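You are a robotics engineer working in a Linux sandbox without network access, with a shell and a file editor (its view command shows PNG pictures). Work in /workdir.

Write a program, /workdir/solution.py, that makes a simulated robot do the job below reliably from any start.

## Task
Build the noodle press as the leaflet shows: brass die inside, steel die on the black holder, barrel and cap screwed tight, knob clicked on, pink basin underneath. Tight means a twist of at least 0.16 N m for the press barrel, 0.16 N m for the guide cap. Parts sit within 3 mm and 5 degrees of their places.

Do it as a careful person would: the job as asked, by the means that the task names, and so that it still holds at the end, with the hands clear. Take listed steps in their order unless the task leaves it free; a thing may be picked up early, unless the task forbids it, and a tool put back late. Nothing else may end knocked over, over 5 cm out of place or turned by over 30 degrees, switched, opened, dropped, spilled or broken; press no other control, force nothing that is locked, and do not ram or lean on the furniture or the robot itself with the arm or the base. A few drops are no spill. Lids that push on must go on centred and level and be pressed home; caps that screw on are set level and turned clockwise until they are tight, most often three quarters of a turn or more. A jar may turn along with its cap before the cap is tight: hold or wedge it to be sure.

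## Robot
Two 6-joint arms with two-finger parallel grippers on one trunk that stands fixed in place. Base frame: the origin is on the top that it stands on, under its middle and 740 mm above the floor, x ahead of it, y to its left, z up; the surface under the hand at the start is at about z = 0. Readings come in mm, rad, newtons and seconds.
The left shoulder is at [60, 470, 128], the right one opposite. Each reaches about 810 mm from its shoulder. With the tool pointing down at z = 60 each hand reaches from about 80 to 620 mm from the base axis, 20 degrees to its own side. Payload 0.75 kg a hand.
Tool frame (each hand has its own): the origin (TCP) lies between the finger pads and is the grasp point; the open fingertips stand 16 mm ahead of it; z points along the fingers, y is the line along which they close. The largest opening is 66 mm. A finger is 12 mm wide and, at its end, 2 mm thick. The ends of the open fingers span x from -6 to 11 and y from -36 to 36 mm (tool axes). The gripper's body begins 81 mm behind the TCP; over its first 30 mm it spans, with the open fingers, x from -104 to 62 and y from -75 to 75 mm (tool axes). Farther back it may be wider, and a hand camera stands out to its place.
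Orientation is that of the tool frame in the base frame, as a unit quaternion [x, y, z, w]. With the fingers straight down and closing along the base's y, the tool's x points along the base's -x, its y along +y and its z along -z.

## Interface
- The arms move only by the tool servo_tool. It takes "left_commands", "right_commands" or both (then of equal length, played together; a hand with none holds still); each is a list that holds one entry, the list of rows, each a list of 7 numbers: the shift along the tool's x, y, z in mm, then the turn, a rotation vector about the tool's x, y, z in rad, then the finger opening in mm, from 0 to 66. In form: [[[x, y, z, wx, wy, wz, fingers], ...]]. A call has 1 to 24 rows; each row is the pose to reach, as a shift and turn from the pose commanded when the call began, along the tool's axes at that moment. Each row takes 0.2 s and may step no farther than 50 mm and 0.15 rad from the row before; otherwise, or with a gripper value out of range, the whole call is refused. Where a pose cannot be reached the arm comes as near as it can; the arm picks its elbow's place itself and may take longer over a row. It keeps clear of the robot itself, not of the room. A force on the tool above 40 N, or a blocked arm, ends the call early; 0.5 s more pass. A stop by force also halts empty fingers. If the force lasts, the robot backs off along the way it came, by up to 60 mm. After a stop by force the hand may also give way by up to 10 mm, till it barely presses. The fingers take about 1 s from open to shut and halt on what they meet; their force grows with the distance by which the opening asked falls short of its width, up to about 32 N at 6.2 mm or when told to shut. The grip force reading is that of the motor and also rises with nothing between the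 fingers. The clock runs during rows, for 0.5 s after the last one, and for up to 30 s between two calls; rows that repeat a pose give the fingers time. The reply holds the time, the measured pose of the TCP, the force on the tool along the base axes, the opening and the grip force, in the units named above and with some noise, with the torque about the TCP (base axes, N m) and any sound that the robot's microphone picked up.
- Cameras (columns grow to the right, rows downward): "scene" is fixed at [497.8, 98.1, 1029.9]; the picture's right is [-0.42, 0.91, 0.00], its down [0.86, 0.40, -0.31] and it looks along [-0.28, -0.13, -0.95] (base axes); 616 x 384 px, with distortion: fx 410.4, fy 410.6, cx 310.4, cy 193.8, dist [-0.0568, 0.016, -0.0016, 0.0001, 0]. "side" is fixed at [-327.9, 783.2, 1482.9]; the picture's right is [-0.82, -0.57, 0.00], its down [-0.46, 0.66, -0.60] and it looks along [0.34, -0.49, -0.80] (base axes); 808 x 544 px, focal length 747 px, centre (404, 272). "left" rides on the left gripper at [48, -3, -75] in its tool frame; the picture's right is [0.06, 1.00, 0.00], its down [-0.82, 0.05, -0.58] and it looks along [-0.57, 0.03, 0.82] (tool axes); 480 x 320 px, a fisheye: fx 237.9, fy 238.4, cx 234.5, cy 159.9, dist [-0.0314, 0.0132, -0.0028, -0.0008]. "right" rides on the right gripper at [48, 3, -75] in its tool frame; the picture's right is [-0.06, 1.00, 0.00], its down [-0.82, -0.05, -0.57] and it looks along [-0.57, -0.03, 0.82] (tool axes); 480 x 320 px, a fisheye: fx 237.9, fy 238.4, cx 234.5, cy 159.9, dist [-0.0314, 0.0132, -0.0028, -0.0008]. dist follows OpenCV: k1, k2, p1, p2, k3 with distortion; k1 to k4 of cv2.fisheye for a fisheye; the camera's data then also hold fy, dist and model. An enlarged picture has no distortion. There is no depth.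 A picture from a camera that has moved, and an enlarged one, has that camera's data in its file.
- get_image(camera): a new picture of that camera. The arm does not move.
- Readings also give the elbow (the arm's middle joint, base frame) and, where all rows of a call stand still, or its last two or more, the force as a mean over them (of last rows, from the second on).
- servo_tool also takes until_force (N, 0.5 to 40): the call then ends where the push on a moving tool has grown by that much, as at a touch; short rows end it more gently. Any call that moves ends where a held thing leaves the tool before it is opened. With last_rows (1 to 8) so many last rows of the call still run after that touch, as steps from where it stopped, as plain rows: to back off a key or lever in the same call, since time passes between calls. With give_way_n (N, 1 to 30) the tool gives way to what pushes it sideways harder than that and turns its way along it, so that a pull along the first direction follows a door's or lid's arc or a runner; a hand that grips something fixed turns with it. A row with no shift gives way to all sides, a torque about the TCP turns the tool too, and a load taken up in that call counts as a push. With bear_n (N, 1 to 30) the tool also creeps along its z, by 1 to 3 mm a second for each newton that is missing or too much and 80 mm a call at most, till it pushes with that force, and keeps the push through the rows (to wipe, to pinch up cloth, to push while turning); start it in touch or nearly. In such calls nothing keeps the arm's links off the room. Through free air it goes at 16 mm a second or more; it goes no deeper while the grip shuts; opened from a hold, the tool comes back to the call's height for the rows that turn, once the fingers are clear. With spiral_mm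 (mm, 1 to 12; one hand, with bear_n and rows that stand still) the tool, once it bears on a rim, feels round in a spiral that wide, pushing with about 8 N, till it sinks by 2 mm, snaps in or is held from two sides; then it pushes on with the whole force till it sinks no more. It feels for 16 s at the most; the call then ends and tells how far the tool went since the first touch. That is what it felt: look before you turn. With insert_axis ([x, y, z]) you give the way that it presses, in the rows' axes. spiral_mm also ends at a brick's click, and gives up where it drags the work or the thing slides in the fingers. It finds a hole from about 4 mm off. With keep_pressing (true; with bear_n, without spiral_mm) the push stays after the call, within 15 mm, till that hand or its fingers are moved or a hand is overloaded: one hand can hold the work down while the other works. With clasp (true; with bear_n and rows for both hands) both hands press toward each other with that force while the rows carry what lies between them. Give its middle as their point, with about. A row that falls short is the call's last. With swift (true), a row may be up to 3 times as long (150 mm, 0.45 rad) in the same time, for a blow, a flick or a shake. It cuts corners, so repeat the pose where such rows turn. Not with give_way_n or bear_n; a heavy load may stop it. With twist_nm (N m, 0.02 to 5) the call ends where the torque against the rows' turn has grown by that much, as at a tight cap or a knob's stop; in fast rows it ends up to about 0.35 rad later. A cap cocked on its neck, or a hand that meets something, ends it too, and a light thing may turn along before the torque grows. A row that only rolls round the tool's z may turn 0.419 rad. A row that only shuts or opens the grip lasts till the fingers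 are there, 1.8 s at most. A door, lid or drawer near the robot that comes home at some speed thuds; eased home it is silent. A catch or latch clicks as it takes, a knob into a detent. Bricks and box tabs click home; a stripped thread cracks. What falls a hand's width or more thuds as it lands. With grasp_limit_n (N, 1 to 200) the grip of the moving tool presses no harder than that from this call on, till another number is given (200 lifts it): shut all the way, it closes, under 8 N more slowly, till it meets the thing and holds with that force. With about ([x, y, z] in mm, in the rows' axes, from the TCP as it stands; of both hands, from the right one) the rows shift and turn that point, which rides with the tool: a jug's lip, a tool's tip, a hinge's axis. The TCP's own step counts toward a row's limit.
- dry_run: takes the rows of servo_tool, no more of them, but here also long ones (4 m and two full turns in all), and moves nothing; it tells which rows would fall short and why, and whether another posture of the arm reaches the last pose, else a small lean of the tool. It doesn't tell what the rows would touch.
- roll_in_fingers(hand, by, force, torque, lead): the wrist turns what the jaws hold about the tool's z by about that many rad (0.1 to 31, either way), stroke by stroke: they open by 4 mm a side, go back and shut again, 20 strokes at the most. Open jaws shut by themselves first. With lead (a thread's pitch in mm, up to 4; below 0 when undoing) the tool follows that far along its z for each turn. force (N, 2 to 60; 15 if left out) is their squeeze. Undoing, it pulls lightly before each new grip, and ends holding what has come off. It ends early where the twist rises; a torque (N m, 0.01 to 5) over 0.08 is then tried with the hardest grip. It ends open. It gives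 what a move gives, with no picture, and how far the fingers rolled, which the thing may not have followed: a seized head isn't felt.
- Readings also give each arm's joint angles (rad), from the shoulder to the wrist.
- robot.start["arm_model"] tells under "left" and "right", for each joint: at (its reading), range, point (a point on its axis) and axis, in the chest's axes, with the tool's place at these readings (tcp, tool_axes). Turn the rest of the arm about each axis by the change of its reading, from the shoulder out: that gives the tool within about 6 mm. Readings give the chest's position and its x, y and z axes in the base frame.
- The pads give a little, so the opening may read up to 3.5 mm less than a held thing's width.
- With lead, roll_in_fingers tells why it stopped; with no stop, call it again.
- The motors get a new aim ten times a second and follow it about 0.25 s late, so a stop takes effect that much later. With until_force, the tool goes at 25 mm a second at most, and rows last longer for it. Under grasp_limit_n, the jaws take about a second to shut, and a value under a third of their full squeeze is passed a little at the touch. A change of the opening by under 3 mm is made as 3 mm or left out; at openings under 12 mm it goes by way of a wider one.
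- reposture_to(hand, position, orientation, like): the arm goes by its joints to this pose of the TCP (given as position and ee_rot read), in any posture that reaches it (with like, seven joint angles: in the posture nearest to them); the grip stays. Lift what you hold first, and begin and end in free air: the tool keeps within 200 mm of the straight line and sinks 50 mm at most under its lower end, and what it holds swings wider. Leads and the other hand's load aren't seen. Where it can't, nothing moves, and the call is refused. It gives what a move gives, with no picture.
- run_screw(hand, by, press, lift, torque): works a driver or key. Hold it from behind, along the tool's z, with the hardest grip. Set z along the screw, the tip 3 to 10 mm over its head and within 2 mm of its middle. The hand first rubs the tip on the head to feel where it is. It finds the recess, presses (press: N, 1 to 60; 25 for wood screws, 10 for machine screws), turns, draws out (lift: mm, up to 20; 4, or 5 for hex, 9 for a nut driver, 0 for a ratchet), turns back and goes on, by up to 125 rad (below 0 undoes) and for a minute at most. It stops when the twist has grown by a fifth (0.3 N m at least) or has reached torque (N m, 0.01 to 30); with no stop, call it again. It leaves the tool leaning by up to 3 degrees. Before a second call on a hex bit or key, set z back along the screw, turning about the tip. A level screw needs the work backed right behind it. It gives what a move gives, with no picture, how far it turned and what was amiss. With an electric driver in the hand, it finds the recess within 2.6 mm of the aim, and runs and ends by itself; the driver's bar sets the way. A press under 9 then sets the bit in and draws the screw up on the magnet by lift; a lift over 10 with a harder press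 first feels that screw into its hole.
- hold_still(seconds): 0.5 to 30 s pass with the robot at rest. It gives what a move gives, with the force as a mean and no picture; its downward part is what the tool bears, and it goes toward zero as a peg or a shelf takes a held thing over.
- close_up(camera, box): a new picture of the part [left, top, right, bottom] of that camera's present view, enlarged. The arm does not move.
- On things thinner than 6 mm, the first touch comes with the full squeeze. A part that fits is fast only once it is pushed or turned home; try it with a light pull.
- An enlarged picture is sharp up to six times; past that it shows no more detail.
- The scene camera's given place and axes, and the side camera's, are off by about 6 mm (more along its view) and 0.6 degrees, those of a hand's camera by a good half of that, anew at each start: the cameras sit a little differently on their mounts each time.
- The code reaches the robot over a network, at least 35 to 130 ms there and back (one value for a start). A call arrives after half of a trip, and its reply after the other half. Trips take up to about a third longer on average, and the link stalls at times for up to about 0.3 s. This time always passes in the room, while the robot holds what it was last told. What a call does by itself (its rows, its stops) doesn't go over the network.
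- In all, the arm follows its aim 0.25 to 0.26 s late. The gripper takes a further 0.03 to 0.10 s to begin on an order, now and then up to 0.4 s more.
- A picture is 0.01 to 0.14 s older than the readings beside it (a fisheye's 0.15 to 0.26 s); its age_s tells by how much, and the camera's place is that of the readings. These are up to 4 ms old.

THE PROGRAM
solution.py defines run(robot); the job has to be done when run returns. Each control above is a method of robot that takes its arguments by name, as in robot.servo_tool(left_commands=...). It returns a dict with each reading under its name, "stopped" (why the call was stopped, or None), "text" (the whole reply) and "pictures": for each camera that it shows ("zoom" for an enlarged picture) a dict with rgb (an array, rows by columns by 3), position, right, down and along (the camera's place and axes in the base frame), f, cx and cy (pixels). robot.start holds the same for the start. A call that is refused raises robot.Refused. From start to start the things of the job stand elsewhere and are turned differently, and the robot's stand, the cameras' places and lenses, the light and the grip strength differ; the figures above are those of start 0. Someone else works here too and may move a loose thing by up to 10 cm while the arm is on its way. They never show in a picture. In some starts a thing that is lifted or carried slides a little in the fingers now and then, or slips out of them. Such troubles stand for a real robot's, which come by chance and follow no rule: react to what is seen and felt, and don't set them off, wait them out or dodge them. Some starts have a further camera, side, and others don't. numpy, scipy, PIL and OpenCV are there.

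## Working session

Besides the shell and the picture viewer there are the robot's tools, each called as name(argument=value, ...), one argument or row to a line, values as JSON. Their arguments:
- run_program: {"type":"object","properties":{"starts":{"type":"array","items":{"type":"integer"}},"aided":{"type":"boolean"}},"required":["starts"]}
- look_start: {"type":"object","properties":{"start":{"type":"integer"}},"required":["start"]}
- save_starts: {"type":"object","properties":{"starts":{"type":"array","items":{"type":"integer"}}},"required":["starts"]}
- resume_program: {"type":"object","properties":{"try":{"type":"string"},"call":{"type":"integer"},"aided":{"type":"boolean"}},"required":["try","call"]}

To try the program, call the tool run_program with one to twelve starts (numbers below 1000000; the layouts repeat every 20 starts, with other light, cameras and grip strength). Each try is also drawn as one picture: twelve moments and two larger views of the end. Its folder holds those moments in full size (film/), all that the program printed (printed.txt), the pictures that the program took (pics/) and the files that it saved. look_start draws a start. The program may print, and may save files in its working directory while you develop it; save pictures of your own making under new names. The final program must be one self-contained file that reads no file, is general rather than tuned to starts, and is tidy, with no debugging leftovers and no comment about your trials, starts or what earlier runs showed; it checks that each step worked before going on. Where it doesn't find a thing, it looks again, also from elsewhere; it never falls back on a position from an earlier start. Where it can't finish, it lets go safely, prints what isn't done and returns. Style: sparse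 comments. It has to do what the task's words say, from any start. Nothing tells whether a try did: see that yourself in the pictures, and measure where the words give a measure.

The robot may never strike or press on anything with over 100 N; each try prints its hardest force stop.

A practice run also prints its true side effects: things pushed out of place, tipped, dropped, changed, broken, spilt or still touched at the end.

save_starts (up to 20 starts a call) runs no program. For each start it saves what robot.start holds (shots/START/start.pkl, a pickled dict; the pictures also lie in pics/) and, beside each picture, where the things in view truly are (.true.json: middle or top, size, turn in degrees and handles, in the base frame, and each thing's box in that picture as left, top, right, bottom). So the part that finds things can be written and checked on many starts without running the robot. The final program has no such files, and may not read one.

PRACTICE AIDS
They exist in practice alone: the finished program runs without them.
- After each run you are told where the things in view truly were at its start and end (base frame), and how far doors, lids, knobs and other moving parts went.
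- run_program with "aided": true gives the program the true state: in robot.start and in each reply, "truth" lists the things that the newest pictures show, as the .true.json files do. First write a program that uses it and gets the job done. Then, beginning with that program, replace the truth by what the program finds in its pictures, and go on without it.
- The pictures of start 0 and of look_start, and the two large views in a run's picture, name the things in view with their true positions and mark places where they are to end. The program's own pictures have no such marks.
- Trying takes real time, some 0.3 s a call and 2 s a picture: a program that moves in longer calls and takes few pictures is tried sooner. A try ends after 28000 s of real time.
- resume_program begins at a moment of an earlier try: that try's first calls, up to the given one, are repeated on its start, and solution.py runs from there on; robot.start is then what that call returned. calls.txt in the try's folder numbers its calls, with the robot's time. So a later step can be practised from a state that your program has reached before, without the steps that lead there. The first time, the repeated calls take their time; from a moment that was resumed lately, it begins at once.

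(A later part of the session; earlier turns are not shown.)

```bash
cd /workdir && cat src/f_job.py
```

```text
# ---------------------------------------------------------------- handling

def backed(T, d):
    return T @ frame(-d * Z)


def spun(T, angles):
    """A pose at each of some turns about its own z."""
    return T @ np.array([frame(R=rot(a * Z)) for a in angles])


def yaws(T, step=10):
    """A turned part's pose at each turn about its axis, from the one with its y level."""
    start = np.arctan2(T[2, 1], T[2, 0]) if abs(T[2, 2]) < 0.9 else -np.arctan2(T[1, 0], T[0, 0])
    return spun(T, start + np.arange(0, 360, step) * DEG)


def overhead(part, T, tool):
    """How far the tool has to back off for its fingertips to be clear of a part."""
    top = carry(T, part.balls()[:, :3])[:, 2].max()
    return np.clip((top + 10 - carry(tool, 16 * Z)[2]) / max(-tool[2, 2], 0.1), 20, 55)


class Handling(Bench):
    """Taking parts up and putting them down."""

    def rate(self, arm, part, stages, width, spare=1.0, without=()):
        """The cost of each choice of tool poses, one for each stage, that the arm passes in turn."""
        q = np.stack([arm.joints_for(tools) for tools in stages], 1)
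        room = arm.room(q).min(1) - 9 * (np.ptp(q, axis=1).max(1) > 1.2)
        cost = 4 * np.maximum(0, 0.3 - room) + 0.15 * np.abs(q[:, 0, 3]) + 0.1 * np.abs(q[:, 0, 5]) + arm.wariness(q).max(1)
        cost[(room < 0.04 * spare - 0.04) | (backed(stages[0], 100)[:, 2, 3] < 45)] = np.inf
        ok = np.isfinite(cost)
        if ok.any():
            balls = hand_balls(width)
            fixed, loose = (arm.clearances(q[ok], solids, balls).min(1) for solids in (self.fixtures(part), self.loose(part, *without)))
            tips = np.r_[np.clip(balls[:, 2] + 40, 0, 50) / 3, np.zeros(8)]
            crowding = 0.1 * np.maximum(0, 20 - np.minimum(fixed + tips, loose).min(1))
            cost[ok] += np.where(np.minimum(fixed, loose - 1.5).min(1) > 2.5 * spare, crowding, np.inf)
        return cost

    def rate_grasps(self, arm, part, tools, **options):
        stages = [tools, backed(tools, 30), backed(tools, 60), backed(tools, 85), shifted(tools, 50 * Z)]
        return self.rate(arm, part, stages, part.opening, **options)

    def takes(self, arm, part, T, G, **options):
        """The tool's best pose for a grasp on a part that rests at T, and its cost."""
        tools = yaws(T) @ G
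        cost = self.rate_grasps(arm, part, tools, **options)
        return tools[cost.argmin()], cost.min()

    def lose(self, part, T):
        part.pose, part.last, part.mounted = None, carry(T, part.middle), False
        raise Trouble(f"the {part.name} is not where it should be")

    def review(self, arm, view, part):
        """Looks whether the loose things round a part are where they were."""
        for other in self.parts:
            if other is not part and other.pose is not None and not other.mounted and gap(other.pose, part.pose)[0] < 170:
                exposed = other.exposed(view, other.pose, self.screens(view, other))
                if exposed > 0.6:
                    seen = self.measure(arm, other, view, other.pose, [15, 15, 2, 0.02, 0.02, 0.15], 20)
                    if seen.share > 0.55:
                        other.pose = self.grounded(other, other.rested(seen.pose))
                    elif exposed > 0.95 and seen.share < 0.35:
                        self.lose(other, other.pose)

    def pick(self, arm, part, G):
        tool, T = self.takes(arm, part, part.pose, G)[0], part.pose
        over, wobble = overhead(part, T, tool), 0.02 if part.last is None else 0.05
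        self.park(self.other(arm))
        arm.opening = part.opening
        arm.go(arm.joints_for(backed(tool, over + 35)), self.solids(arm))
        for reach in (16, 6, 4):
            view = arm.look()
            seen = self.measure(arm, part, view, T, [reach, reach, 4, wobble, wobble, 0.15], reach)
            if seen.share < 0.5:
                self.lose(part, T)
            T = min(yaws(part.rested(seen.pose), 2), key=lambda U: gap(U @ G, tool)[1])
            part.pose, tool = self.grounded(part, T), T @ G
            if reach == 16:
                self.review(arm, view, part)
                if np.isinf(self.rate_grasps(arm, part, (part.pose @ inv(T) @ tool)[None], spare=0)[0]):
                    raise Trouble(f"the way to the {part.name} is too tight")
                arm.move(backed(tool, over))
            elif reach == 6:
                arm.move(tool)
        arm.settle(tool, part.pad, 1.5, 1.5, 5)
        holding = inv(arm.pose) @ T
        arm.grip(0)
        note("gripped", arm.width, arm.reply[arm.side + "_finger_force"], carry(holding, part.hold * Z) - carry(inv(G), part.hold * Z))
        if not part.fills(arm.width):
            arm.grip(part.opening)
            self.lose(part, T)
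        holding[1, 3] -= (holding @ G)[1, 3]
        arm.held, arm.holding, part.pose, part.mounted, part.turns = part, holding, None, False, 0.0
        arm.move(shifted(arm.pose, self.headroom(arm) * Z))
        self.check_hold(arm, arm.look())

    def headroom(self, arm):
        """How far the held part can be lifted straight up."""
        P = carry(arm.pose @ arm.holding, arm.held.balls(48)[:, :3])
        lifts = np.arange(0, 51, 5)
        room = distance(self.model.solids(self.stand)[:4], P + lifts[:, None, None] * Z).min(1)
        blocked = lifts[room < min(room[0] - 1, 3)]
        return blocked[0] - 15 if len(blocked) and blocked[0] > 15 else 3 if len(blocked) else 50

    def check_hold(self, arm, view):
        """Measures how the part sits in the fingers; it may have slid down in them."""
        part, T, axes = arm.held, view.tool @ arm.holding, view.tool[:3, :3]
        fits = [self.measure(arm, part, view, T, [3, 2, 3, 0.03, 0.08, 0.03], 4, axes)]
        for drop in (0, 15, 30):
            if best_fit(fits).share < 0.66 and drop < part.height / 2:
                fits.append(self.measure(arm, part, view, shifted(T, -drop * Z), [10, 2, 10, 0.05, 0.3, 0.05], 12, axes))
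        if best_fit(fits).share < 0.5:
            raise Trouble(f"the {part.name} is not seen in the fingers")
        arm.holding = inv(view.tool) @ best_fit(fits).pose

    def release(self, arm):
        part = arm.held
        arm.follow([arm.joints])
        part.pose, arm.held = arm.pose @ arm.holding, None
        arm.grip(min(66, part.across + 14))
        arm.move(backed(arm.pose, 30))

    def free_places(self, part):
        """Places with room all round, the handiest first."""
        P = table_grid((40, 500), (-400, 401), 10, 20).reshape(-1, 3)
        reserved = [] if isinstance(part, Basin) else [self.model.keep_free(self.stand)]
        room = distance([*self.fixtures(part)[1:], *self.loose(part), *reserved], P) - part.size
        score = np.minimum(room, 60) - 0.15 * np.hypot(P[:, 0] - 240, np.abs(P[:, 1]) - 240)
        places = []
        for place in P[room > 10][np.argsort(-score[room > 10])]:
            if all(np.linalg.norm(place - other) > 60 for other in places):
                places.append(place)
        return places

    def rests(self, part):
        """Poses in which a part may be put down, upright ones first."""
        places = self.free_places(part)
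        return [part.resting(place, degrees, yaw * DEG) for degrees in sorted(part.tilts) if degrees < 180
                for place in places[:10 if degrees else None] for yaw in range(0, 360 if degrees else 1, 30)]

    def put_down(self, arm, rests):
        part = arm.held
        for T in rests:
            tool, cost = self.takes(arm, part, T, inv(arm.holding), spare=0)
            if np.isfinite(cost):
                break
        else:
            raise Trouble(f"no place to put the {part.name} down")
        self.park(self.other(arm))
        arm.go(arm.joints_for(shifted(tool, 50 * Z)), self.solids(arm))
        arm.move(shifted(tool, 8 * Z))
        arm.move(shifted(tool, -4 * Z), 4)
        self.release(arm)
        part.pose = self.grounded(part, part.pose)


# ---------------------------------------------------------------- the job

class Job(Handling):

    def mounts(self, arm, part, G, **options):
        """The tool's best pose at a part's seat, the way to it, and its cost."""
        tools, choices = yaws(self.stand @ frame(part.seat)) @ G, [(None, None, np.inf)]
        for way in part.ways_in():
            steps = np.vstack([np.linspace(a, b, 3)[:2] for a, b in zip(way, way[1:])])
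            if distance(self.loose(part), carry(self.stand, part.seat + part.balls()[:, :3] + steps[:, None])).min() > 8:
                cost = self.rate(arm, part, [tools, backed(tools, 25), *(shifted(tools, step) for step in steps)], part.across + 12, **options)
                choices.append((tools[cost.argmin()], way, cost.min()))
        return min(choices, key=lambda choice: choice[2])

    def holds(self, part):
        """The arms and grasps with which a part can be set on its seat, the best first."""
        rated = [(dislike + self.mounts(arm, part, G)[2], arm, G) for G, dislike in part.grasps() for arm in self.arms]
        return sorted((hold for hold in rated if np.isfinite(hold[0])), key=lambda hold: hold[0])

    def best_hold(self, part, T, holds, **options):
        least, best = np.inf, None
        for cost, arm, G in holds:
            if cost < least:
                cost += self.takes(arm, part, T, G, **options)[1]
                if cost < least:
                    least, best = cost, (arm, G)
        return best

    def shift(self, part, rests):
        """Moves a part to the first of some resting poses that one grasp can bring it to."""
        rated = [(dislike + self.takes(arm, part, part.pose, G)[1], arm, G) for G, dislike in part.other_grasps() for arm in self.arms]
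        holds = sorted((hold for hold in rated if np.isfinite(hold[0])), key=lambda hold: hold[0])
        for T in rests if holds else ():
            hold = self.best_hold(part, T, holds)
            if hold:
                note("SHIFT", part.name, hold[0].side, T[:3, 3], tilt(T) / DEG)
                self.pick(hold[0], part, hold[1])
                self.put_down(hold[0], [T, *self.rests(part)])
                return True
        return False

    def fetch(self, part):
        """Takes a part up in a way that can set it on; moves it or its neighbours first if need be."""
        for _ in range(5):
            holds = self.holds(part)
            hold = self.best_hold(part, part.pose, holds)
            if hold:
                note("PLAN", part.name, hold[0].side, 180 - tilt(hold[1]) / DEG, len(holds))
                self.pick(hold[0], part, hold[1])
                return hold[0]
            good = [hold for hold in holds if hold[0] < holds[0][0] + 1.3]
            handy = (T for T in self.rests(part) if self.best_hold(part, T, good))
            righter = (T for T in self.rests(part) if tilt(T) < tilt(part.pose) - 0.5)
            if self.shift(part, chain(handy, righter)):
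                continue
            crowded = part.pose if holds else self.stand @ frame(part.seat)
            others = [other for other in self.parts if other is not part and not other.mounted and gap(other.pose, crowded)[0] < 220]
            if not any(self.shift(other, [T for T in self.rests(other) if gap(T, crowded)[0] > 230])
                       for other in sorted(others, key=lambda other: gap(other.pose, crowded)[0])):
                break
        raise Trouble(f"no way to bring the {part.name} to its place")

    # --- setting on

    def upright(self, arm, foot):
        """The tool's pose, with the least turn, that holds the part upright with its foot at a place."""
        T = arm.pose @ arm.holding
        return frame(foot, rot(swing(T[:3, 2], Z)) @ T[:3, :3]) @ inv(arm.holding)

    def align(self, arm, foot):
        """Brings the held part's foot to a place, till a picture shows it there."""
        for _ in range(4):
            self.check_hold(arm, self.sight(arm))
            note("off", arm.foot - foot, tilt(arm.pose @ arm.holding) / DEG)
            if np.hypot(*(arm.foot - foot)[:2]) < 1.1 and abs(arm.foot[2] - foot[2]) < 3.5 and tilt(arm.pose @ arm.holding) < 1.8 * DEG:
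                break
            arm.settle(self.upright(arm, foot), arm.holding[:3, 3], 0.9, 3)

    def lower(self, arm, foot):
        """Lowers the held part in short steps, and feels for the way where it is caught."""
        while arm.foot[2] > foot[2] + 4:
            start = arm.foot[2]
            arm.settle(self.upright(arm, np.r_[foot[:2], max(foot[2], start - 16)]), arm.holding[:3, 3], 1.8, 4, 2)
            if arm.foot[2] > start - 1:
                if arm.foot[2] < foot[2] + 7:
                    return
                arm.bear(6, 3, spiral_mm=4)
                note("FELT", start, arm.foot)
                if arm.foot[2] > start - 3:
                    raise Trouble(f"the {arm.held.name} is caught on its way down")

    def pass_gate(self, arm, seat, gate):
        """Lines the part up over a tight place and lowers it through; where it is caught, it tries anew."""
        part = arm.held
        goal, through = (gate - 12, gate - 5) if gate > 20 else (-4, part.slack)
        for aside in (0, 0, 1.5, -1.5, 3, -3):
            place = seat + aside * unit(np.cross(arm.pose[:3, 1], Z))
            self.align(arm, place + (gate + 5) * Z)
            arm.move(self.upright(arm, place + goal * Z), 5)
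            for feel in (False, True)[:1 if isinstance(part, Plunger) else 2]:
                if feel:
                    arm.bear(3, 5, spiral_mm=4)
                self.check_hold(arm, self.sight(arm))
                note("GATE", gate, feel, arm.foot - seat, tilt(arm.pose @ arm.holding) / DEG, arm.reply[arm.side + "_wrist_force"])
                if arm.foot[2] < seat[2] + through:
                    return
        raise Trouble(f"the {part.name} is caught on its way down")

    def withdraw(self, arm):
        """Takes the held part off the press, or out from under it, by the clearest way."""
        seat, solids = carry(self.stand, arm.held.seat), self.solids(arm)

        def merit(way):
            places = np.vstack([np.linspace(a, b, 8) for a, b in zip([arm.foot - seat, *way], way)])[4:]
            q = arm.joints_for(np.array([shifted(arm.pose, seat + P - arm.foot) for P in places]))
            room = np.minimum(arm.clearance(q, solids), 100 * arm.room(q) + 5)
            return room.min() + 0.1 * np.minimum(room, 30).mean()

        for P in max(arm.held.ways_out(arm.foot - seat), key=merit, default=()):
            arm.move(shifted(arm.pose, seat + P - arm.foot))

    def mount(self, arm, part):
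        seat = carry(self.stand, part.seat)
        if np.hypot(*(arm.foot - seat)[:2]) > 20:
            self.withdraw(arm)
            tool, way, cost = self.mounts(arm, part, inv(arm.holding), spare=0)
            if np.isinf(cost):
                raise Trouble(f"no way to set the {part.name} on")
            arm.go(arm.joints_for(shifted(tool, way[0])), self.solids(arm))
            self.check_hold(arm, self.sight(arm))
            for step in way[1:-1]:
                arm.move(self.upright(arm, seat + step))
        for gate in part.gates:
            if arm.foot[2] > seat[2] + gate - 12:
                self.lower(arm, seat + (gate + 5) * Z)
                self.pass_gate(arm, seat, gate)
        if arm.foot[2] > seat[2] + part.slack:
            self.lower(arm, seat + 12 * Z)
            arm.move(self.upright(arm, seat - 3 * Z), 5)
        if isinstance(part, Basin):
            self.align(arm, seat)

    # --- fastening

    def plan_strokes(self, part):
        """The arm, the grasp and the turns about the neck (first, last, and where the hand comes in) for long strokes with little lean."""
        choices, angles, seat = [], -np.arange(0, 720, 10) * DEG, self.stand @ frame(part.seat)
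        for arm in self.arms:
            for lean in range(-40, 41, 5):
                G = part.grasp(lean, part.turning)
                tools = spun(seat, angles[:36]) @ G
                good = np.tile(np.isfinite(self.rate(arm, part, [tools, shifted(tools, -6 * Z)], 66, spare=2)), 2)
                entry = np.tile(np.isfinite(self.rate(arm, part, [tools, backed(tools, overhead(part, seat, tools[0]))], 66)), 2)
                q = np.tile(arm.joints_for(tools), (2, 1))
                for first in np.flatnonzero(good[:36]):
                    last = first
                    while last < first + 24 and good[last + 1] and np.abs(q[last + 1] - q[last]).max() < 0.5:
                        last += 1
                    if last > first + 3 and entry[first:last - 2].any():
                        cost = 12 / (last - first) + abs(lean) / 30 - 0.1 * arm.room(q[first:last + 1]).min()
                        choices.append((cost, arm, G, *angles[[first, last, first + entry[first:].argmax()]]))
        if not choices:
            raise Trouble(f"no way to turn the {part.name}")
        return min(choices, key=lambda choice: choice[0])[1:]

    def straddle(self, arm, part, tool):
        """Brings the open fingers down round a part on the press."""
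        above = backed(tool, overhead(part, part.pose, tool))
        self.park(self.other(arm))
        arm.opening = 66
        arm.go(arm.joints_for(above), self.solids(arm))
        for _ in range(3):
            self.sight(arm)
            arm.settle(above, part.pad, 1.2, 4, 5)
            arm.move(tool, 8)
            self.sight(arm)
            note("straddle", (arm.pose - tool)[:3, 3], arm.reply[arm.side + "_wrist_force"])
            if gap(arm.pose, tool)[0] < 6:
                return
            arm.move(above)
        raise Trouble(f"the fingers don't get round the {part.name}")

    def screw(self, part):
        arm, G, first, last, entry = self.plan_strokes(part)
        note("strokes", arm.side, 180 - tilt(G) / DEG, first / DEG, last / DEG, entry / DEG)
        middle = (first + last) / 2

        def tool(angle, sink=0.0):
            depth = min(part.turns * PITCH + sink, part.seat[2] - part.tight)
            return self.stand @ frame(part.seat - depth * Z, rot(angle * Z)) @ G

        def arc(a, b, lead=0.0):
            angles = np.linspace(a, b, int(abs(b - a) / 0.12) + 2)[1:]
            return arm.joints_for(np.array([tool(angle, lead * (a - angle) / (2 * np.pi)) for angle in angles]))

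        def reached():
            return middle + wrap(rotvec(inv(self.stand) @ arm.pose @ inv(G))[2] - middle)

        self.straddle(arm, part, tool(entry))
        start, tight = entry, False
        while not tight and part.turns < 5:
            arm.settle(tool(start), part.pad, 1.3, 2.5, 4)
            arm.grip(0)
            if not part.fills(arm.width):
                arm.grip(66)
                self.lose(part, part.pose)
            stopped = arm.follow(arc(start, last, PITCH), rest=False, twist_nm=0.3)
            note("stroke", part.turns, arm.width, reached() / DEG, arm.twist, arm.reply[arm.side + "_wrist_force"], stopped)
            tight = bool(stopped) and self.tighten(arm, carry(arm.aim, inv(G)[:3, 3]))
            part.turns += (start - reached()) / (2 * np.pi)
            if not tight:
                arm.follow([arm.joints])
            elif part.turns < 0.7:
                arm.follow(arc(reached(), start, PITCH))
            arm.grip(66)
            start = entry if tight else first
            arm.follow(arc(reached(), start))
            self.sight(arm)
            note("back", (arm.pose - tool(start))[:3, 3])
        arm.move(backed(arm.pose, overhead(part, part.pose, arm.pose) - 6))
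        seen = self.measure(arm, part, self.sight(arm), self.stand @ frame(part.tight * Z), [1.5, 1.5, 4, 0.03, 0.03, 0.01], 6)
        note("screwed", tight, part.turns, seen.pose[2, 3] - part.tight, tilt(seen.pose) / DEG)
        low = tight and part.turns > 2.4 or seen.pose[2, 3] < part.tight + 3.2
        if not (tight and low):
            part.pose, part.mounted, part.turns = seen.pose, low or tight and part.turns > 0.7, part.turns * tight
            raise Trouble(f"the {part.name} doesn't screw down")
        part.pose, part.fast = self.stand @ frame(part.tight * Z), True
        self.model.fixed.append(part)

    def tighten(self, arm, axis):
        """Turns on in small steps till the twist is well over that asked for, with the wrist's friction."""
        for _ in range(10):
            arm.send([turned(arm.aim, -0.045 * Z, axis)] * 2)
            note("tighten", arm.twist)
            if arm.twist > 0.45:
                return True
        return False

    def press(self, arm, forces):
        """Pushes down till the knob is heard to snap on, or the hand slides."""
        start = arm.pose[2, 3]
        for force in forces:
            if not arm.heard_snap and arm.pose[2, 3] > start - 8:
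                arm.bear(force, 10)
                note("press", force, arm.pose[2, 3] - start, arm.reply[arm.side + "_wrist_force"])
        return arm.heard_snap

    def push_home(self, part):
        """Presses the knob on with the tips of the shut fingers."""
        grasps = [(abs(lean) / 20, arm, part.grasp(lean, part.height + 13)) for lean in range(-40, 41, 5) for arm in self.arms]
        hold = self.best_hold(part, part.pose, sorted(grasps, key=lambda hold: hold[0]))
        if not hold:
            raise Trouble(f"no way to press the {part.name}")
        arm, tool = hold[0], self.takes(hold[0], part, part.pose, hold[1])[0]
        tool = shifted(tool, (part.pose[:3, 3] - carry(tool, TIP)) * [1, 1, 0])
        self.park(self.other(arm))
        arm.opening, arm.heard_snap = 0, False
        arm.go(arm.joints_for(shifted(tool, 25 * Z)), self.solids(arm))
        self.sight(arm)
        arm.settle(tool, TIP, 1.5, 2.5, 4)
        arm.bear(5, 8)
        part.fast = self.press(arm, (18, 23, 28))
        arm.move(shifted(tool, 15 * Z))
        arm.grip(66)
        part.fast = part.fast or self.inspect(part, arm) and part.pose[2, 3] < part.seat[2] + 0.7
        if not part.fast:
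            raise Trouble(f"the {part.name} doesn't click on")

    # --- the whole

    def fit_part(self, part):
        if not part.mounted:
            arm = self.fetch(part)
            arm.heard_snap = False
            self.mount(arm, part)
            if isinstance(part, Knob):
                part.mounted = part.fast = self.press(arm, (15, 18, 21))
            self.release(arm)
            if not part.done and not self.inspect(part, arm):
                raise Trouble(f"the {part.name} doesn't sit right")
        if not part.fast:
            self.screw(part) if part.tight else self.push_home(part)

    def let_go(self):
        """Puts down what is held and draws the hands back."""
        for arm in self.arms:
            if arm.held:
                with suppress(Trouble):
                    self.check_hold(arm, arm.look())
                self.withdraw(arm)
                if arm.clearance(arm.joints, self.solids(arm)) < 10:
                    arm.follow(arm.paced([arm.joints, arm.raised(arm.joints, 10)]))
                self.put_down(arm, self.rests(arm.held))
            elif arm.clearance(arm.joints, self.solids(arm)) < 20:
                arm.retreat(self.solids(arm))

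    def complete(self, part):
        for attempt in range(8):
            try:
                if attempt:
                    self.let_go()
                if attempt > 1 and part.pose is not None and not part.mounted and part.lowest(part.pose) < 10:
                    part.last, part.pose = carry(part.pose, part.middle), None
                if self.missing():
                    self.find(*(arm.look() for arm in self.arms if not arm.parked))
                return self.fit_part(part)
            except Trouble as trouble:
                note("TROUBLE", trouble); truth(NAMES[part.name]); print(len(DEV["robot"].log), trouble)
                reason = trouble
                for arm in self.arms:
                    if not arm.parked and not self.missing():
                        arm.snags.append(arm.joints)
        raise reason

    def build(self):
        self.survey()
        self.find()
        for part in self.parts:
            self.complete(part)
            note("DONE", part.name); truth(NAMES[part.name])
        for part in self.parts[:2]:
            if not self.inspect(part):
                self.complete(part)


def run(robot):
    job = Job(robot)
    try:
        job.build()
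    except (Trouble, robot.Refused) as trouble:
        print("Stopped:", trouble)
        with suppress(Trouble, robot.Refused):
            job.let_go()
    with suppress(Trouble, robot.Refused):
        job.park()
    undone = [part.name for part in job.parts if not part.done]
    print("Not done: " + ", ".join(undone) if undone else "The press is built.")
```

```bash
cd /workdir && cat src/e_bench.py
```

```text
# ---------------------------------------------------------------- the bench

def red_rings(view):
    P = table_grid((40, 560), (-260, 260), 84, 2)
    x, y = np.mgrid[-46:47:2, -46:47:2]
    r = np.hypot(x, y)
    band = (r > 24) & (r < 36)
    kernel = (1.0 * band - (r < 20) - ((r > 39) & (r < 45) & (x < 20))) / band.sum()
    return [P[i] for i in peaks(cv2.filter2D(colour_share(view, P, "red"), -1, kernel), 0.25, 20, 3)]


def best_fit(fits):
    return max(fits, key=lambda seen: seen.share, default=Fit(ORIGIN, 0.0, None))


class Bench:
    """What stands where, and how that is found out."""

    def __init__(self, robot):
        self.arms = Arm(robot, "right"), Arm(robot, "left")
        self.cameras = [FixedCamera(robot, name) for name in ("scene", "side") if name in robot.start["pictures"]]
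        self.parts = Basin(), SteelDie(), BrassDie(), Barrel(), Plunger(), Cap(), Knob()
        self.model, self.stand = Stand(), None
        self.backdrop = Leaflet().solids(frame(400 * X), 2000)

    def other(self, arm):
        return self.arms[arm is self.arms[0]]

    def missing(self):
        return [part for part in self.parts if part.pose is None and all(arm.held is not part for arm in self.arms)]

    def fixtures(self, *without):
        stand = [] if self.stand is None else self.model.solids(self.stand)
        mounted = [solid for part in self.parts if part.mounted and part not in without for solid in part.solids(part.pose)]
        return [table, *robot_solids(), *self.backdrop, *stand, *mounted]

    def loose(self, *without):
        return [solid for part in self.parts if part.pose is not None and not part.mounted and part not in without
                for solid in part.solids(part.pose)]

    def solids(self, arm, *without):
        """All that an arm must keep clear of, with the room that missing parts may take."""
        unsure = [cylinder(ORIGIN, 2000, 0, 130) if part.last is None else cylinder(frame(part.last * [1, 1, 0]), 170, 0, max(part.height, 60))
                  for part in self.missing()]
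        return [*self.fixtures(*without), *self.loose(*without), *unsure, self.other(arm).solid()]

    def screens(self, view, *without):
        """What may hide a part in a view."""
        held = view.camera.held if view.tool is not None else None
        return [*self.fixtures(*without)[1:], *self.loose(*without),
                *(held.solids(view.tool @ view.camera.holding) if held and held not in without else [])]

    def park(self, *arms):
        for arm in arms or self.arms:
            if not arm.parked:
                arm.go(arm.park, self.solids(arm))

    # --- the stand

    def survey(self):
        for arm in self.arms:
            arm.follow(arm.paced([arm.joints, arm.raised(arm.joints, 70), arm.park]))
            arm.find_fingers(arm.look().pic)
        for view in self.overviews([np.array([x, 0, 50]) for x in (300, 200, 400)]):
            seen = self.see_stand(view)
            if seen.share > 0.6:
                break
        else:
            raise Trouble("the stand is not in sight")
        self.stand = frame(seen.pose[:3, 3] * [1, 1, 0])
        self.backdrop = Leaflet().solids(shifted(self.stand, 215 * X), 2000)
        pics = [(arm, pic) for arm in self.arms for pic in self.calibrate(arm)]
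        self.stand = shifted(self.stand, -np.mean([arm.errors[12:15] for arm in self.arms], 0) * [1, 1, 0])
        for arm in self.arms:
            arm.base_doubt = 3
            arm.refit(self.stand)
            note("errors", arm.side, arm.errors[:6] / DEG, arm.errors[12:18])
        note("stand", self.stand[:3, 3])
        for camera in self.cameras:
            seen = self.see_stand(camera.look())
            if seen.share > 0.6:
                camera.correction = self.stand @ inv(seen.pose)
        self.see_leaflet([arm.view(pic) for arm, pic in pics] + [camera.look() for camera in self.cameras])
        for arm in self.arms:
            arm.view(arm.look().pic)

    def see_stand(self, view):
        fits = []
        for place in red_rings(view):
            T = frame(place * [1, 1, 0])
            if view.tool is None:
                zoom = view.camera.zoom(view, carry(T, Stand.middle), 170)
                fits.append(fit([zoom], self.model, T, [10, 10, 6, 0.008, 0.008, 0.02], [10, 6, 4, 2.5]))
            else:
                fits.append(fit([view], self.model, T, [20, 20, 15, 0.06, 0.06, 0.06], [16, 12, 8, 5, 3, 2]))
            note("see stand", fits[-1].share, fits[-1].pose[:3, 3], rotvec(fits[-1].pose) / DEG, show=(zoom if view.tool is None else view, self.model, fits[-1].pose, ()))
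            if fits[-1].share > 0.7:
                break
        return best_fit(fits)

    def calibrate(self, arm):
        """Looks at the stand from postures that differ as much as may be."""
        self.park(self.other(arm))
        done, pics = [], []
        for far in (330, 290, 250, 220, 220, 220, 260, 300, 240):
            postures = arm.viewpoints(carry(self.stand, Stand.middle), far, self.solids(arm), sides=(-0.25, 0, 0.25) if done else (0,))
            postures = postures[np.abs(postures[:, 5]) < 1.6]
            if not len(postures) or len(arm.sightings) >= 6:
                continue
            apart = np.linalg.norm((postures[:, None] - done) * [3, 2, 2, 1.5, 1.5, 0.7], axis=2).min(1) if done else -np.abs(postures[:, 5])
            done.append(postures[apart.argmax()])
            arm.go(done[-1], self.solids(arm))
            view = arm.look()
            if not arm.knows_fingers:
                arm.find_fingers(view.pic)
            seen = self.see_stand(view)
            if seen.share > 0.6:
                arm.calibrate(view, seen, self.stand)
            pics.append(view.pic)
        self.park(arm)
        if len(arm.sightings) < 3:
            raise Trouble(f"the {arm.side} hand's camera doesn't make out the stand")
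        return pics

    def see_leaflet(self, views):
        E = Leaflet().edges(None)
        poses = np.array([self.stand @ frame((x, y, 0), rot(yaw * DEG * Z))
                          for x in range(200, 310, 4) for y in range(-140, 170, 6) for yaw in range(-10, 11, 2)])
        inner, outer = (np.swapaxes(poses[:, :3, :3] @ (E[:, :3] + d * E[:, 6:9]).T, 1, 2) + poses[:, None, :3, 3] for d in (-4, 4))
        score = 0
        for view in views:
            a, b = view.project(inner), view.project(outer)
            score += (np.tanh(contrast(view.sample(a) - view.sample(b), E[:, 9:]) / 0.2) * view.inside(a) * view.inside(b)).mean(1) / len(views)
        note("leaflet", score.max(), poses[score.argmax()][:3, 3], rotvec(poses[score.argmax()])[2] / DEG)
        if score.max() > 0.12:
            self.backdrop = Leaflet().solids(poses[score.argmax()], 220)

    def sight(self, arm):
        """Takes a picture and corrects the arm's pose by the stand in it."""
        views = [arm.look()]
        others = [solid for part in self.parts if part.pose is not None and part not in self.model.fixed for solid in part.solids(part.pose)]
        others += arm.held.solids(views[0].tool @ arm.holding) if arm.held else []
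        if len(visible_edges(views[0], self.model, self.stand, others)) < 150:
            views.append(arm.zoom(views[0], carry(self.stand, NECK), 300))
        seen = fit(views, self.model, self.stand, [4, 4, 4, 0.012, 0.012, 0.012], [6, 4, 2.5, 1.5], others)
        note("sight", seen.share, carry(seen.pose, NECK) - carry(self.stand, NECK), rotvec(seen.pose) / DEG, len(views), show=(views[-1], self.model, seen.pose, others))
        if seen.share > 0.5:
            arm.calibrate(views[0], seen, self.stand)
        return arm.view(views[0].pic)

    # --- the parts

    def lookouts(self, place, far, leans=(-0.25, 0, 0.25)):
        """Brings each empty hand in turn to where its camera has a free view of a place."""
        for arm in sorted(self.arms, key=lambda arm: np.linalg.norm(arm.shoulder - place)):
            choices = (arm.viewpoints(place, far + more, self.solids(arm), leans) for more in (0, 40, 80) if not arm.held)
            postures = next((postures for postures in choices if len(postures)), None)
            if postures is not None:
                screens = [*self.fixtures(), *self.loose()]
                P = place + np.array(circle_of(8, 22))
                P = P[distance(screens, P) > 2]
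                covered = [hidden(screens, P, eye, 0).sum() for eye in (arm.pose_at(postures) @ arm.mount)[:, :3, 3]]
                self.park(self.other(arm))
                arm.opening = 66
                arm.go(postures[(np.abs(postures[:, 3:] - [0, 1.2, 0]).sum(1) + covered).argmin()], self.solids(arm))
                yield arm

    def overviews(self, places):
        """Pictures from the fixed cameras, then from a hand over each place."""
        for camera in self.cameras:
            self.park()
            yield camera.look()
        for place in places:
            for arm in self.lookouts(place, 290):
                yield arm.look()
                break

    def measure(self, arm, part, view, T, spread, reach, axes=np.eye(3)):
        zoom, others = arm.zoom(view, carry(T, part.middle), part.size + reach), self.screens(view, part)
        seen = part.locate(zoom, T, spread, reach, others, axes)
        note("measure", part.name, seen.share, carry(seen.pose, part.middle) - carry(T, part.middle), swing(T[:3, 2], seen.pose[:3, 2]) / DEG, show=(zoom, part, seen.pose, others))
        return seen

    def inspect(self, part, *arms):
        """Looks whether a part sits in its place: from where the given arms are, then from afar."""
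        seat, fits = self.stand @ frame(part.seat), []
        guess, sure = (seat, 0.7) if part.pose is None else (part.pose, 0.55)
        part.last = carry(guess, part.middle)
        for arm in chain(arms, self.lookouts(carry(seat, part.middle), 150 + part.size, (0, 0.25, 0.5))):
            fits.append(self.measure(arm, part, self.sight(arm), guess, [4, 4, 3, 0.04, 0.04, 0.04], 8))
            note("inspect", part.name, carry(inv(seat) @ fits[-1].pose, part.hold * Z) - part.hold * Z, tilt(fits[-1].pose) / DEG)
            if fits[-1].share > sure and part.sits(inv(seat) @ fits[-1].pose):
                part.pose, part.mounted = part.rested(fits[-1].pose), True
                return True
        part.pose, part.mounted = best_fit(fits).pose if best_fit(fits).share > sure else None, False
        return False

    def find(self, *views):
        """Finds the missing parts, in the given views if it can."""
        sweep = [np.array([x, y, 0]) for x, y in ((130, -170), (330, -250), (130, 170), (330, 250), (500, -300), (500, 300), (120, 0),
                                                  (0, -230), (0, 230), (300, -450), (300, 450), (300, 0))]
        for part in self.missing():
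            if part.last is not None and np.linalg.norm((part.last - carry(self.stand, part.seat))[:2]) < 40:
                last, views = part.last, ()
                self.inspect(part)
                part.last = last
        places = [part.last * [1, 1, 0] for part in self.missing() if part.last is not None] + sweep
        leads = {part: [] for part in sorted(self.missing(), key=lambda part: -part.height * part.radius)}
        for view in chain(views, self.overviews(places)) if leads else ():
            for part in leads:
                leads[part] += self.spot(view, part) if part.pose is None else []
            if view.tool is None:
                view.camera.before = view.camera.before or view
            if view.camera not in self.cameras[:-1]:
                for part in leads:
                    self.follow_up(part, leads[part])
                    leads[part] = []
            if not self.missing():
                return
        if self.missing():
            raise Trouble("not found: " + ", ".join(part.name for part in self.missing()))

    def spot(self, view, part):
        """Likely fits for a part in a view. It is taken on one that is plain to see; from near, if it was lost."""
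        others, fits, before = self.screens(view, part), [], view.camera.before if part.last is not None else None
        for place in blobs(view, before, part.colour, *part.patch):
            on_arm = before and hidden([arm.solid() for arm in self.arms], place[None], view.eye, -15)[0]
            if distance(others, place) > 3 and not on_arm and best_fit(fits).share < 0.7:
                fits.append(self.recognise(view, part, place, part.tilts, 0.015 if view.tool is None else 0.04))
        if best_fit(fits).share > (0.7 if part.last is None else 0.8 if view.tool is not None else 1):
            part.pose = self.grounded(part, best_fit(fits).pose)
        return [seen for seen in fits if seen.share > (0.2 if before else 0.33 if view.tool is None else 0.42)]

    def follow_up(self, part, leads):
        """Examines the three likeliest places till the part is found."""
        def doubt(seen):
            return (0 if part.last is None else np.linalg.norm(seen.pose[:3, 3] - part.last) / 2000) - seen.share

        tried = []
        for seen in sorted(leads, key=doubt):
            place = carry(seen.pose, part.anchor)
            taken = distance(self.loose(part), place) < 0 or any(np.linalg.norm(place - other) < 25 for other in tried)
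            if part.pose is None and len(tried) < 3 and not taken:
                self.examine(part, seen)
                tried.append(place)

    def examine(self, part, lead):
        """Looks from near by how a part lies; one that was lost may lean on something."""
        odd = [degrees for degrees in range(20, 180, 23) if min(abs(degrees - np.array(part.tilts))) > 12]
        tilts, wobble = (part.tilts, 0.04) if part.last is None else ((*part.tilts, *odd), 0.12)
        fits, place = [lead._replace(share=lead.share - 0.12)], carry(lead.pose, part.anchor)
        for arm in self.lookouts(place, 170 + part.size, (0.25, 0.5)):
            fits.append(self.recognise(arm.look(), part, place, tilts, wobble, lead.pose))
            if fits[-1].share > 0.75:
                break
        if best_fit(fits).share > 0.55:
            part.pose = self.grounded(part, best_fit(fits).pose)

    def guesses(self, view, part, place, degrees, others):
        """The likeliest pose at a tilt, and for a lying part the likeliest that points the other way."""
        poses = [part.resting(place, degrees, yaw) for yaw in np.arange(0, 360 if degrees % 180 else 1, min(15, 750 / part.height)) * DEG]
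        poses = [self.grounded(part, shifted(T, (place - carry(T, part.anchor)) * [1, 1, 0])) for T in poses]
        poses = [T for T, _ in sorted((slide(view, Outline(part), T, others, 22) for T in poses), key=lambda result: -result[1])]
        height = self.grounded(part, part.resting(place, degrees))[2, 3]
        for T in [poses[0], *[T for T in poses if T[:3, 2] @ poses[0][:3, 2] < -0.5][:1]]:
            sight = carry(T, part.middle) - view.eye
            yield shifted(T, sight * (height - T[2, 3]) / sight[2])

    def recognise(self, view, part, place, tilts, wobble, *hints):
        """The best fit for a part near a place, at any of some tilts or near a hinted pose."""
        fits, others = [], self.screens(view, part)
        view = view.camera.zoom(view, place, part.size + 30 + np.linalg.norm(part.middle - part.anchor))
        hinted = ((min(tilts, key=lambda degrees: abs(degrees * DEG - tilt(T))), slide(view, Outline(part), T, others, 22)[0]) for T in hints)
        for degrees, T in chain(hinted, ((degrees, T) for degrees in tilts for T in self.guesses(view, part, place, degrees, others))):
            T, share, information = part.locate(view, T, [6, 6, 1.5 if view.tool is None else 5, wobble, wobble, 0.15], 0, others)
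            share *= min(1, part.exposed(view, T, others) / 0.85) ** 2 * (distance(others, carry(T, part.balls()[:, :3])).min() > -6)
            fits.append(Fit(T, share - (0.1 if part.last is None else 0.02) * (degrees != tilts[0]) - 0.03 * (degrees not in part.tilts), information))
            note("recognise", part.name, degrees, share, carry(T, part.middle), show=(view, part, T, others))
            if share > 0.9 and not hints:
                break
        return best_fit(fits)

    def grounded(self, part, T):
        """The pose, lowered onto the table or the stand's plate if it is near that."""
        floor = 4 * (self.model.solids(self.stand)[0](carry(T, part.middle) * [1, 1, 0] + Z) < 0)
        return shifted(T, (floor - part.lowest(T)) * Z) if abs(part.lowest(T) - floor) < 7 else T
```

```bash
cd /workdir && cat src/c_parts.py src/c_models.py
```

```text
# ---------------------------------------------------------------- parts

class Part:
    """A turned part: z runs along its axis from the middle of its foot.

    pieces: convex profiles with their creases. patch: height, inner and outer radius of its colour.
    tilts: how it may rest on the table. across: its width at the height hold, where the tool's
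    point pad takes it, leaning by steepest at most when setting it on. seat: its foot in the stand's frame. gates: heights over the seat where
    it has to pass a tight place. play, slack: how far aside and how high it may seem when seated."""
    holes, hole, tone, tight, fast = (), 0, ANY, None, True
    play, slack = 4.0, 2.5
    best_lean, steepest, lean_cost = 10, 60, 1 / 30

    def __init__(self):
        self.profile = np.vstack([profile for profile, _ in self.pieces])
        self.radius, self.height = self.profile.max(0)
        self.middle, self.size = self.height / 2 * Z, max(1.2 * self.radius, 0.6 * self.height)
        self.opening, self.anchor = min(66, self.across + 24), self.middle
        self.pose, self.last, self.mounted, self.turns = None, None, False, 0.0

    @property
    def done(self):
        return self.mounted and self.fast

    def fills(self, width):
        return -5 < width - self.across < 4

    def outline(self, eye):
        return np.vstack([lathe(profile, eye, creases, self.tone) for profile, creases in self.pieces])

    def marks(self, eye):
        return self.bores(self.height) if eye[2] > self.height else []

    def bores(self, z):
        return [ring(p + z * Z, self.hole, ANY, int(6 + self.hole * (2 + self.hole))) for p in self.holes]

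    def edges(self, eye):
        grazing = abs(unit(eye - self.middle)[2]) < 0.25
        return np.vstack([self.outline(eye), *([] if grazing else self.marks(eye))])

    def solids(self, T):
        return [turned_solid(T, profile) for profile, _ in self.pieces]

    def balls(self, n=12):
        """Small balls (x, y, z, radius) along the part's rims."""
        return np.array([[*(r - 2) * heading(a)[:2], np.clip(z, 2, self.height - 2), 2] for profile, _ in self.pieces
                         for r, z in (profile[0], max(profile), profile[-1]) for a in np.arange(n) * 2 * np.pi / n])

    def exposed(self, view, T, others):
        """How much of the part a view shows."""
        P = carry(T, self.outline(carry(inv(T), view.eye))[::3, :3])
        return (view.inside(view.project(P)) & ~hidden([*others, *view.fingers], P, view.eye, -2)).mean()

    def lowest(self, T):
        return T[2, 3] + (self.profile[:, 1] * T[2, 2] - self.profile[:, 0] * np.sin(tilt(T))).min()

    def resting(self, place, degrees, yaw=0.0):
        """The pose on the table with its middle over a place."""
        T = frame(place, rot(yaw * Z) @ rot(degrees * DEG * Y)) @ frame(-self.middle)
        return shifted(T, -self.lowest(T) * Z)

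    def rested(self, T):
        """The pose without the tilt that the camera's errors give it."""
        off = min((tilt(T) - degrees * DEG for degrees in self.tilts), key=abs)
        return turned(T, off * unit(np.cross(T[:3, 2], Z)), carry(T, self.hold * Z)) if abs(off) < 0.06 else T

    def sits(self, T):
        """Whether a pose, taken from its seat, is that of a seated part."""
        x, y, z = carry(T, self.hold * Z)
        return np.hypot(x, y) < self.play and -7 < z - self.hold < self.slack and tilt(T) < 4 * DEG

    def locate(self, view, T, spread, reach, others, axes=np.eye(3)):
        prior = T
        plain = Outline(self) if len(self.holes) > 1 else self
        T = slide(view, plain, T, others, reach)[0] if reach else T
        T = fit([view], plain, T, spread, [5, 3, 1.7], others, axes, prior).pose
        marks = self.marks(carry(inv(T), view.eye))
        if len(marks) > 1:
            E = np.vstack(marks)
            rims = np.array([E[:, :3] + d * E[:, 6:9] for d in (-0.5, 0.5)])
            turns = [frame(R=rot(a * Z)) for a in np.arange(0, 60, 2) * DEG]
            turn = max(turns, key=lambda U: contrast(np.subtract(*view.sample(view.project(carry(T @ U, rims)))), ANY).mean())
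            T = T @ turn
            prior = prior @ frame(R=rot(rotvec(inv(prior) @ T) * Z))
        return fit([view], self, T, spread, [1.7, 1, 0.6], others, axes, prior)

    def grasp(self, lean, height=None):
        """The tool's pose in the part's frame."""
        R = attitude(0, lean * DEG)
        return frame(((height or self.hold) + 3 * abs(np.sin(lean * DEG))) * Z - R @ self.pad, R)

    def grasps(self):
        """Grasps to set it on with, and how much each is to be avoided: leaning far forward, the camera loses the stand."""
        leans = range(-self.steepest, self.steepest + 1, 5)
        return [(self.grasp(lean), self.lean_cost * abs(lean - self.best_lean) + (lean > 45)) for lean in leans]

    def other_grasps(self):
        """Grasps to move it or turn it over with, by the fingers' lowest corners."""
        turns = [(attitude(0, lean * DEG), lean) for lean in range(-175, 181, 5)]
        return [(frame(self.shifting[abs(lean) > 90] * Z - R @ (self.pad + 3 * np.sin(2 * lean * DEG) * X), R), 0.3 * (lean < 0)) for R, lean in turns]

    def ways_in(self):
        """Places of the foot, from the seat, that lead to it."""
        return [[(self.gates[0] + 15) * Z, 0 * Z]]

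    def ways_out(self, foot):
        """Places that lead clear of the press from a place of the foot; none if it is clear."""
        return [self.ways_in()[0][:1]] if np.hypot(*foot[:2]) < 20 else []


class Outline:
    def __init__(self, part):
        self.edges, self.solids, self.middle = part.outline, part.solids, part.middle


def circle_of(n, r, start=0.0):
    return [r * heading(start + 2 * np.pi * i / n) for i in range(n)]


class Die(Part):
    pieces = ([(20.2, 15), (21, 14.2), (21, 4.6)], ()), ([(13.9, 4.6), (13.9, 1.2), (12.5, 0)], ())
    patch, tilts, mass = (12, 15, 27), (0, 180, 90), 0.1
    across, hold, shifting, pad, gates = 42, 9, (9.5, 8), np.array([4, 0, 14.0]), (5,)

    def marks(self, eye):
        return super().marks(eye) if eye[2] > 0 else self.bores(0)


class BrassDie(Die):
    name, colour, tone = "brass die", "brass", WARM
    holes, hole = [0 * X, *circle_of(6, 5.5), *circle_of(12, 11, 15 * DEG)], 1.07
    seat = NECK - 5 * Z


class SteelDie(Die):
    name, colour = "steel die", "steel"
    holes, hole = [0 * X, *circle_of(6, 9.1)], 2.6
    seat = HOLDER - 5 * Z


class Barrel(Part):
    name, colour = "barrel", "steel"
    pieces = ([(24.7, 85), (24.7, 18.8)], (0,)), ([(24.7, 18.8), (28.6, 16.9), (28.6, 0)], (0, 1, 2))
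    patch, tilts, mass = (32, 18, 55), (93, 0, 180), 0.3
    across, hold, shifting, pad = 50, 50, (45, 40), np.array([2, 0, 4.0])
    best_lean, steepest, lean_cost = 40, 110, 1 / 150
    seat, gates, play, slack = 92 * Z, (11,), 5, 4
    tight, turning, fast = 85.7, 60, False

    def marks(self, eye):
        return [ring(85 * Z, 22.8)] if eye[2] > 85 else [ring(0 * Z, 22)] if eye[2] < 0 else []


class Plunger(Part):
    name, colour = "plunger", "steel"
    pieces = (([(3.6, 125), (5, 123.4), (5, 109)], ()), ([(6, 109), (6, 14.5)], (0,)),
              ([(20.8, 14.5), (21.3, 14), (21.3, 0.5), (20.8, 0)], ()))
    patch, tilts, mass = (11, 15, 30), (0, 98), 0.2
    across, hold, shifting, pad = 12, 90, (42, 42), np.array([2, 0, 5.0])
    best_lean, steepest, lean_cost = 10, 100, 1 / 60
    seat, gates, play, slack = 103 * Z, (68,), 6, 12

    def __init__(self):
        super().__init__()
        self.anchor = 7 * Z


class Cap(Part):
    name, colour, tone = "cap", "brass", WARM
    pieces = ([(27.9, 21), (29, 18), (29, 2), (28.5, 0)], (3,)),
    holes, hole = [0 * X], 6.95
    patch, tilts, mass = (16, 23, 36), (0, 180, 90), 0.15
    across, hold, shifting, pad = 57, 10, (11, 10), np.array([3, 0, 10.0])
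    best_lean = 20
    seat, gates, slack = 163 * Z, (65, 8), 3
    tight, turning, fast = 157, 12, False

    def marks(self, eye):
        return super().marks(eye) if eye[2] > 0 else [ring(0 * Z, 25.8)]


class Knob(Part):
    name, colour = "knob", "walnut"
    pieces = (([(14.2, 36), (19.7, 34.5), (22.1, 32.6), (23, 30.3), (23, 21.8), (21.6, 19.3), (13, 14)], ()),
              ([(13, 14), (13, 0)], ()))
    patch, tilts, mass = (27, 17, 32), (0, 180, 90, 65), 0.03
    across, hold, shifting, pad = 46, 26, (26, 24), np.array([3, 0, 8.0])
    best_lean = 20
    seat, gates, play, slack, fast = 212 * Z, (16,), 4.5, 5, False


class Basin(Part):
    name, colour = "basin", "pink"
    pieces = ([(70, 46.5), (63.5, 25.4), (48.5, 0.5)], (0,)),
    patch, tilts, mass = (35, 55, 80), (0,), 0.06
    across, hold, pad = 3, 35, np.array([3, 0, 5.0])
    seat, gates, play = 4 * Z, (3,), 2.2

    def marks(self, eye):
        inner = ring(46.5 * Z, 67.7, -BRIGHT, 160)
        return [inner[facing(inner, eye)]] if eye[2] > self.height else []

    def locate(self, view, T, spread, reach, others, axes=np.eye(3)):
        """The rim's inner edge is often faint: it only serves to tell the outer one from it."""
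        T = super().locate(view, T, spread, reach, others, axes).pose
        return fit([view], Outline(self), T, spread, [0.6], others, axes)

    def grasps(self, leans=range(-30, 41, 10), slants=(17,)):
        """The fingers straddle the wall."""
        turns = [(rot(-slant * DEG * X) @ attitude(yaw, lean * DEG), abs(lean) / 40 + (slant - 17) / 8)
                 for yaw in (0, np.pi) for lean in leans for slant in slants]
        return [(frame((0, 65, self.hold) - R @ self.pad, R), dislike) for R, dislike in turns]

    def other_grasps(self):
        return self.grasps(range(-65, 66, 5), (17, 23))

    def ways_in(self):
        low = np.array([-16, 0, 10])
        return [[low + 110 * heading(a) + 85 * Z, low + 110 * heading(a), low, 0 * Z] for a in (95 * DEG, 135 * DEG, 180 * DEG)]

    def ways_out(self, foot):
        low = np.array([min(foot[0], -16) if abs(foot[1]) < 20 else foot[0], foot[1], 10])
        outside = [120 * heading(a) + 10 * Z for a in np.arange(100, 251, 15) * DEG]
        return [[low, P, P + 70 * Z] for P in outside] if np.hypot(*foot[:2]) < 115 and foot[2] < 35 else []
# ---------------------------------------------------------------- models

ORIGIN = np.eye(4)
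NECK, HOLDER, PITCH = np.array([0, 0, 93.0]), np.array([35, -108, 18.0]), 2.0


class Stand:
    """The origin lies on the table, under the neck. Parts that are screwed tight count as its own."""
    middle = np.array([10, -20, 40.0])

    def __init__(self):
        self.fixed = []

    def edges(self, eye):
        parts = []
        for (x0, x1, y0, y1), tone in (((-99.8, 119.7, -139.6, 84.8), -RED - WARM), ((-65, -45, -130, -70), BRIGHT)):
            for a, b, out in (((x0, y0), (x0, y1), -X), ((x1, y0), (x1, y1), X), ((x0, y0), (x1, y0), -Y), ((x0, y1), (x1, y1), Y)):
                E = line((*a, 4), (*b, 4), out, tone, 8)
                parts.append(E if tone is BRIGHT else E[~facing(E, eye)])
        disc = lathe([(36.7, 84), (36.7, 75.7)], eye, tone=RED, step=3.5)
        neck = ring((0, 0, 93), 20.9, -RED, 40)
        parts += [disc[disc[:, 0] < 24], neck[~facing(neck, eye)],
                  lathe([(20.7, 18), (20.7, 4)], eye, tone=-BRIGHT, centre=HOLDER * [1, 1, 0], step=4)]
        arm = [line((105.2, -33.5, 84), (105.2, 33.5, 84), X, RED)]
        for s in (1, -1):
            arm += [line((82, 33.5 * s, 84), (30, 22 * s, 84), (-0.2, s, 0), RED, 5), line((82, 33.5 * s, 84), (105, 33.5 * s, 84), s * Y, RED, 5)]
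        for part in self.fixed:
            parts.append(part.edges(eye - part.tight * Z)[::2] + np.eye(12)[2] * part.tight)
        return np.vstack(parts + [E[~facing(E, eye)] for E in arm])

    def solids(self, T):
        return [box(T, (-100, -140, 0), (120, 85, 4)), box(T, (79, -34, 0), (105.3, 34, 84)),
                convex(T, [((0, 0, 84), Z), ((0, 0, 75.7), -Z), ((0, 0, 0), -X), ((82, 0, 0), X),
                           ((30, 22, 0), (-0.223, 1, 0)), ((30, -22, 0), (-0.223, -1, 0))]),
                cylinder(T, 36.7, 75.7, 84), cylinder(T, 21, 84, 93), cylinder(T @ frame(HOLDER), 20.8, -14, 0),
                cylinder(T @ frame((42, 47.5, 0)), 4.5, 0, 19), cylinder(T @ frame((42, -47.5, 0)), 4.5, 0, 19),
                *(solid for part in self.fixed for solid in part.solids(T @ frame(part.tight * Z)))]

    def keep_free(self, T):
        """The room in which the basin is brought in."""
        return box(T, (-110, -150, 0), (130, 150, 200))


class Leaflet:
    """The origin lies on the table, under its middle. It faces -x and stands before a wall."""
    middle = np.array([-60, 0, 50.0])

    def edges(self, eye):
        return np.vstack([line((-94, -210, 1), (-94, 210, 1), -X, -WARM, 10),
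                          *(line((-94, 210 * s, 2), (-10, 210 * s, 146), s * Y, -WARM, 6) for s in (1, -1))])

    def solids(self, T, half=214):
        return [convex(T, [((-99, 0, 0), (-265, 0, 152)), ((100, 0, 0), (265, 0, 30)), ((0, 0, 270), Z), ((0, half, 0), Y), ((0, -half, 0), -Y)]),
                convex(frame(T[:3, 3]), [((100, 0, 0), -X)])]


class Fingers:
    """In the tool's frame."""
    middle = np.zeros(3)

    def __init__(self, width):
        self.half = width / 2

    def edges(self, eye):
        lines = (((0, 0, 16), (8, 0, 16), Z), ((-2.05, 0.26, 14), (-23.33, 6.2, -45), -X), ((8.86, 3, 14), (15.7, 17.9, -20), X))
        return np.vstack([line((a + self.half * Y) * [1, s, 1], (b + self.half * Y) * [1, s, 1], out, -BRIGHT, 1.2)
                          for a, b, out in lines for s in (1, -1)])

    def solids(self, T):
        return []

    def shape(self, T):
        return [box(T, (-110, -80, -150), (30, 80, -62)),
                *(convex(T, [((0, 0, 16.5), Z), ((0, 0, -85), -Z), ((-1.7, 0, 16), (-1, 0, 0.36)), ((10, 0, 16), (1, 0, 0.2)),
                             ((0, s * self.half, 16), (0, -s, -0.08)), ((0, s * (self.half + 2.5), 16), (0, s, 0.46))]) for s in (1, -1))]


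def robot_solids():
    return [cylinder(ORIGIN, 48, -5, 115), cylinder(ORIGIN, 24, 0, 1000),
            *(cylinder(frame((60, y, 0)), 100, -5, 165) for y in (470, -470)),
            *(box(frame((60, y, 0)), (-185, -45, -5), (0, 45, 75)) for y in (470, -470))]


def table(P):
    return P[..., 2]
```

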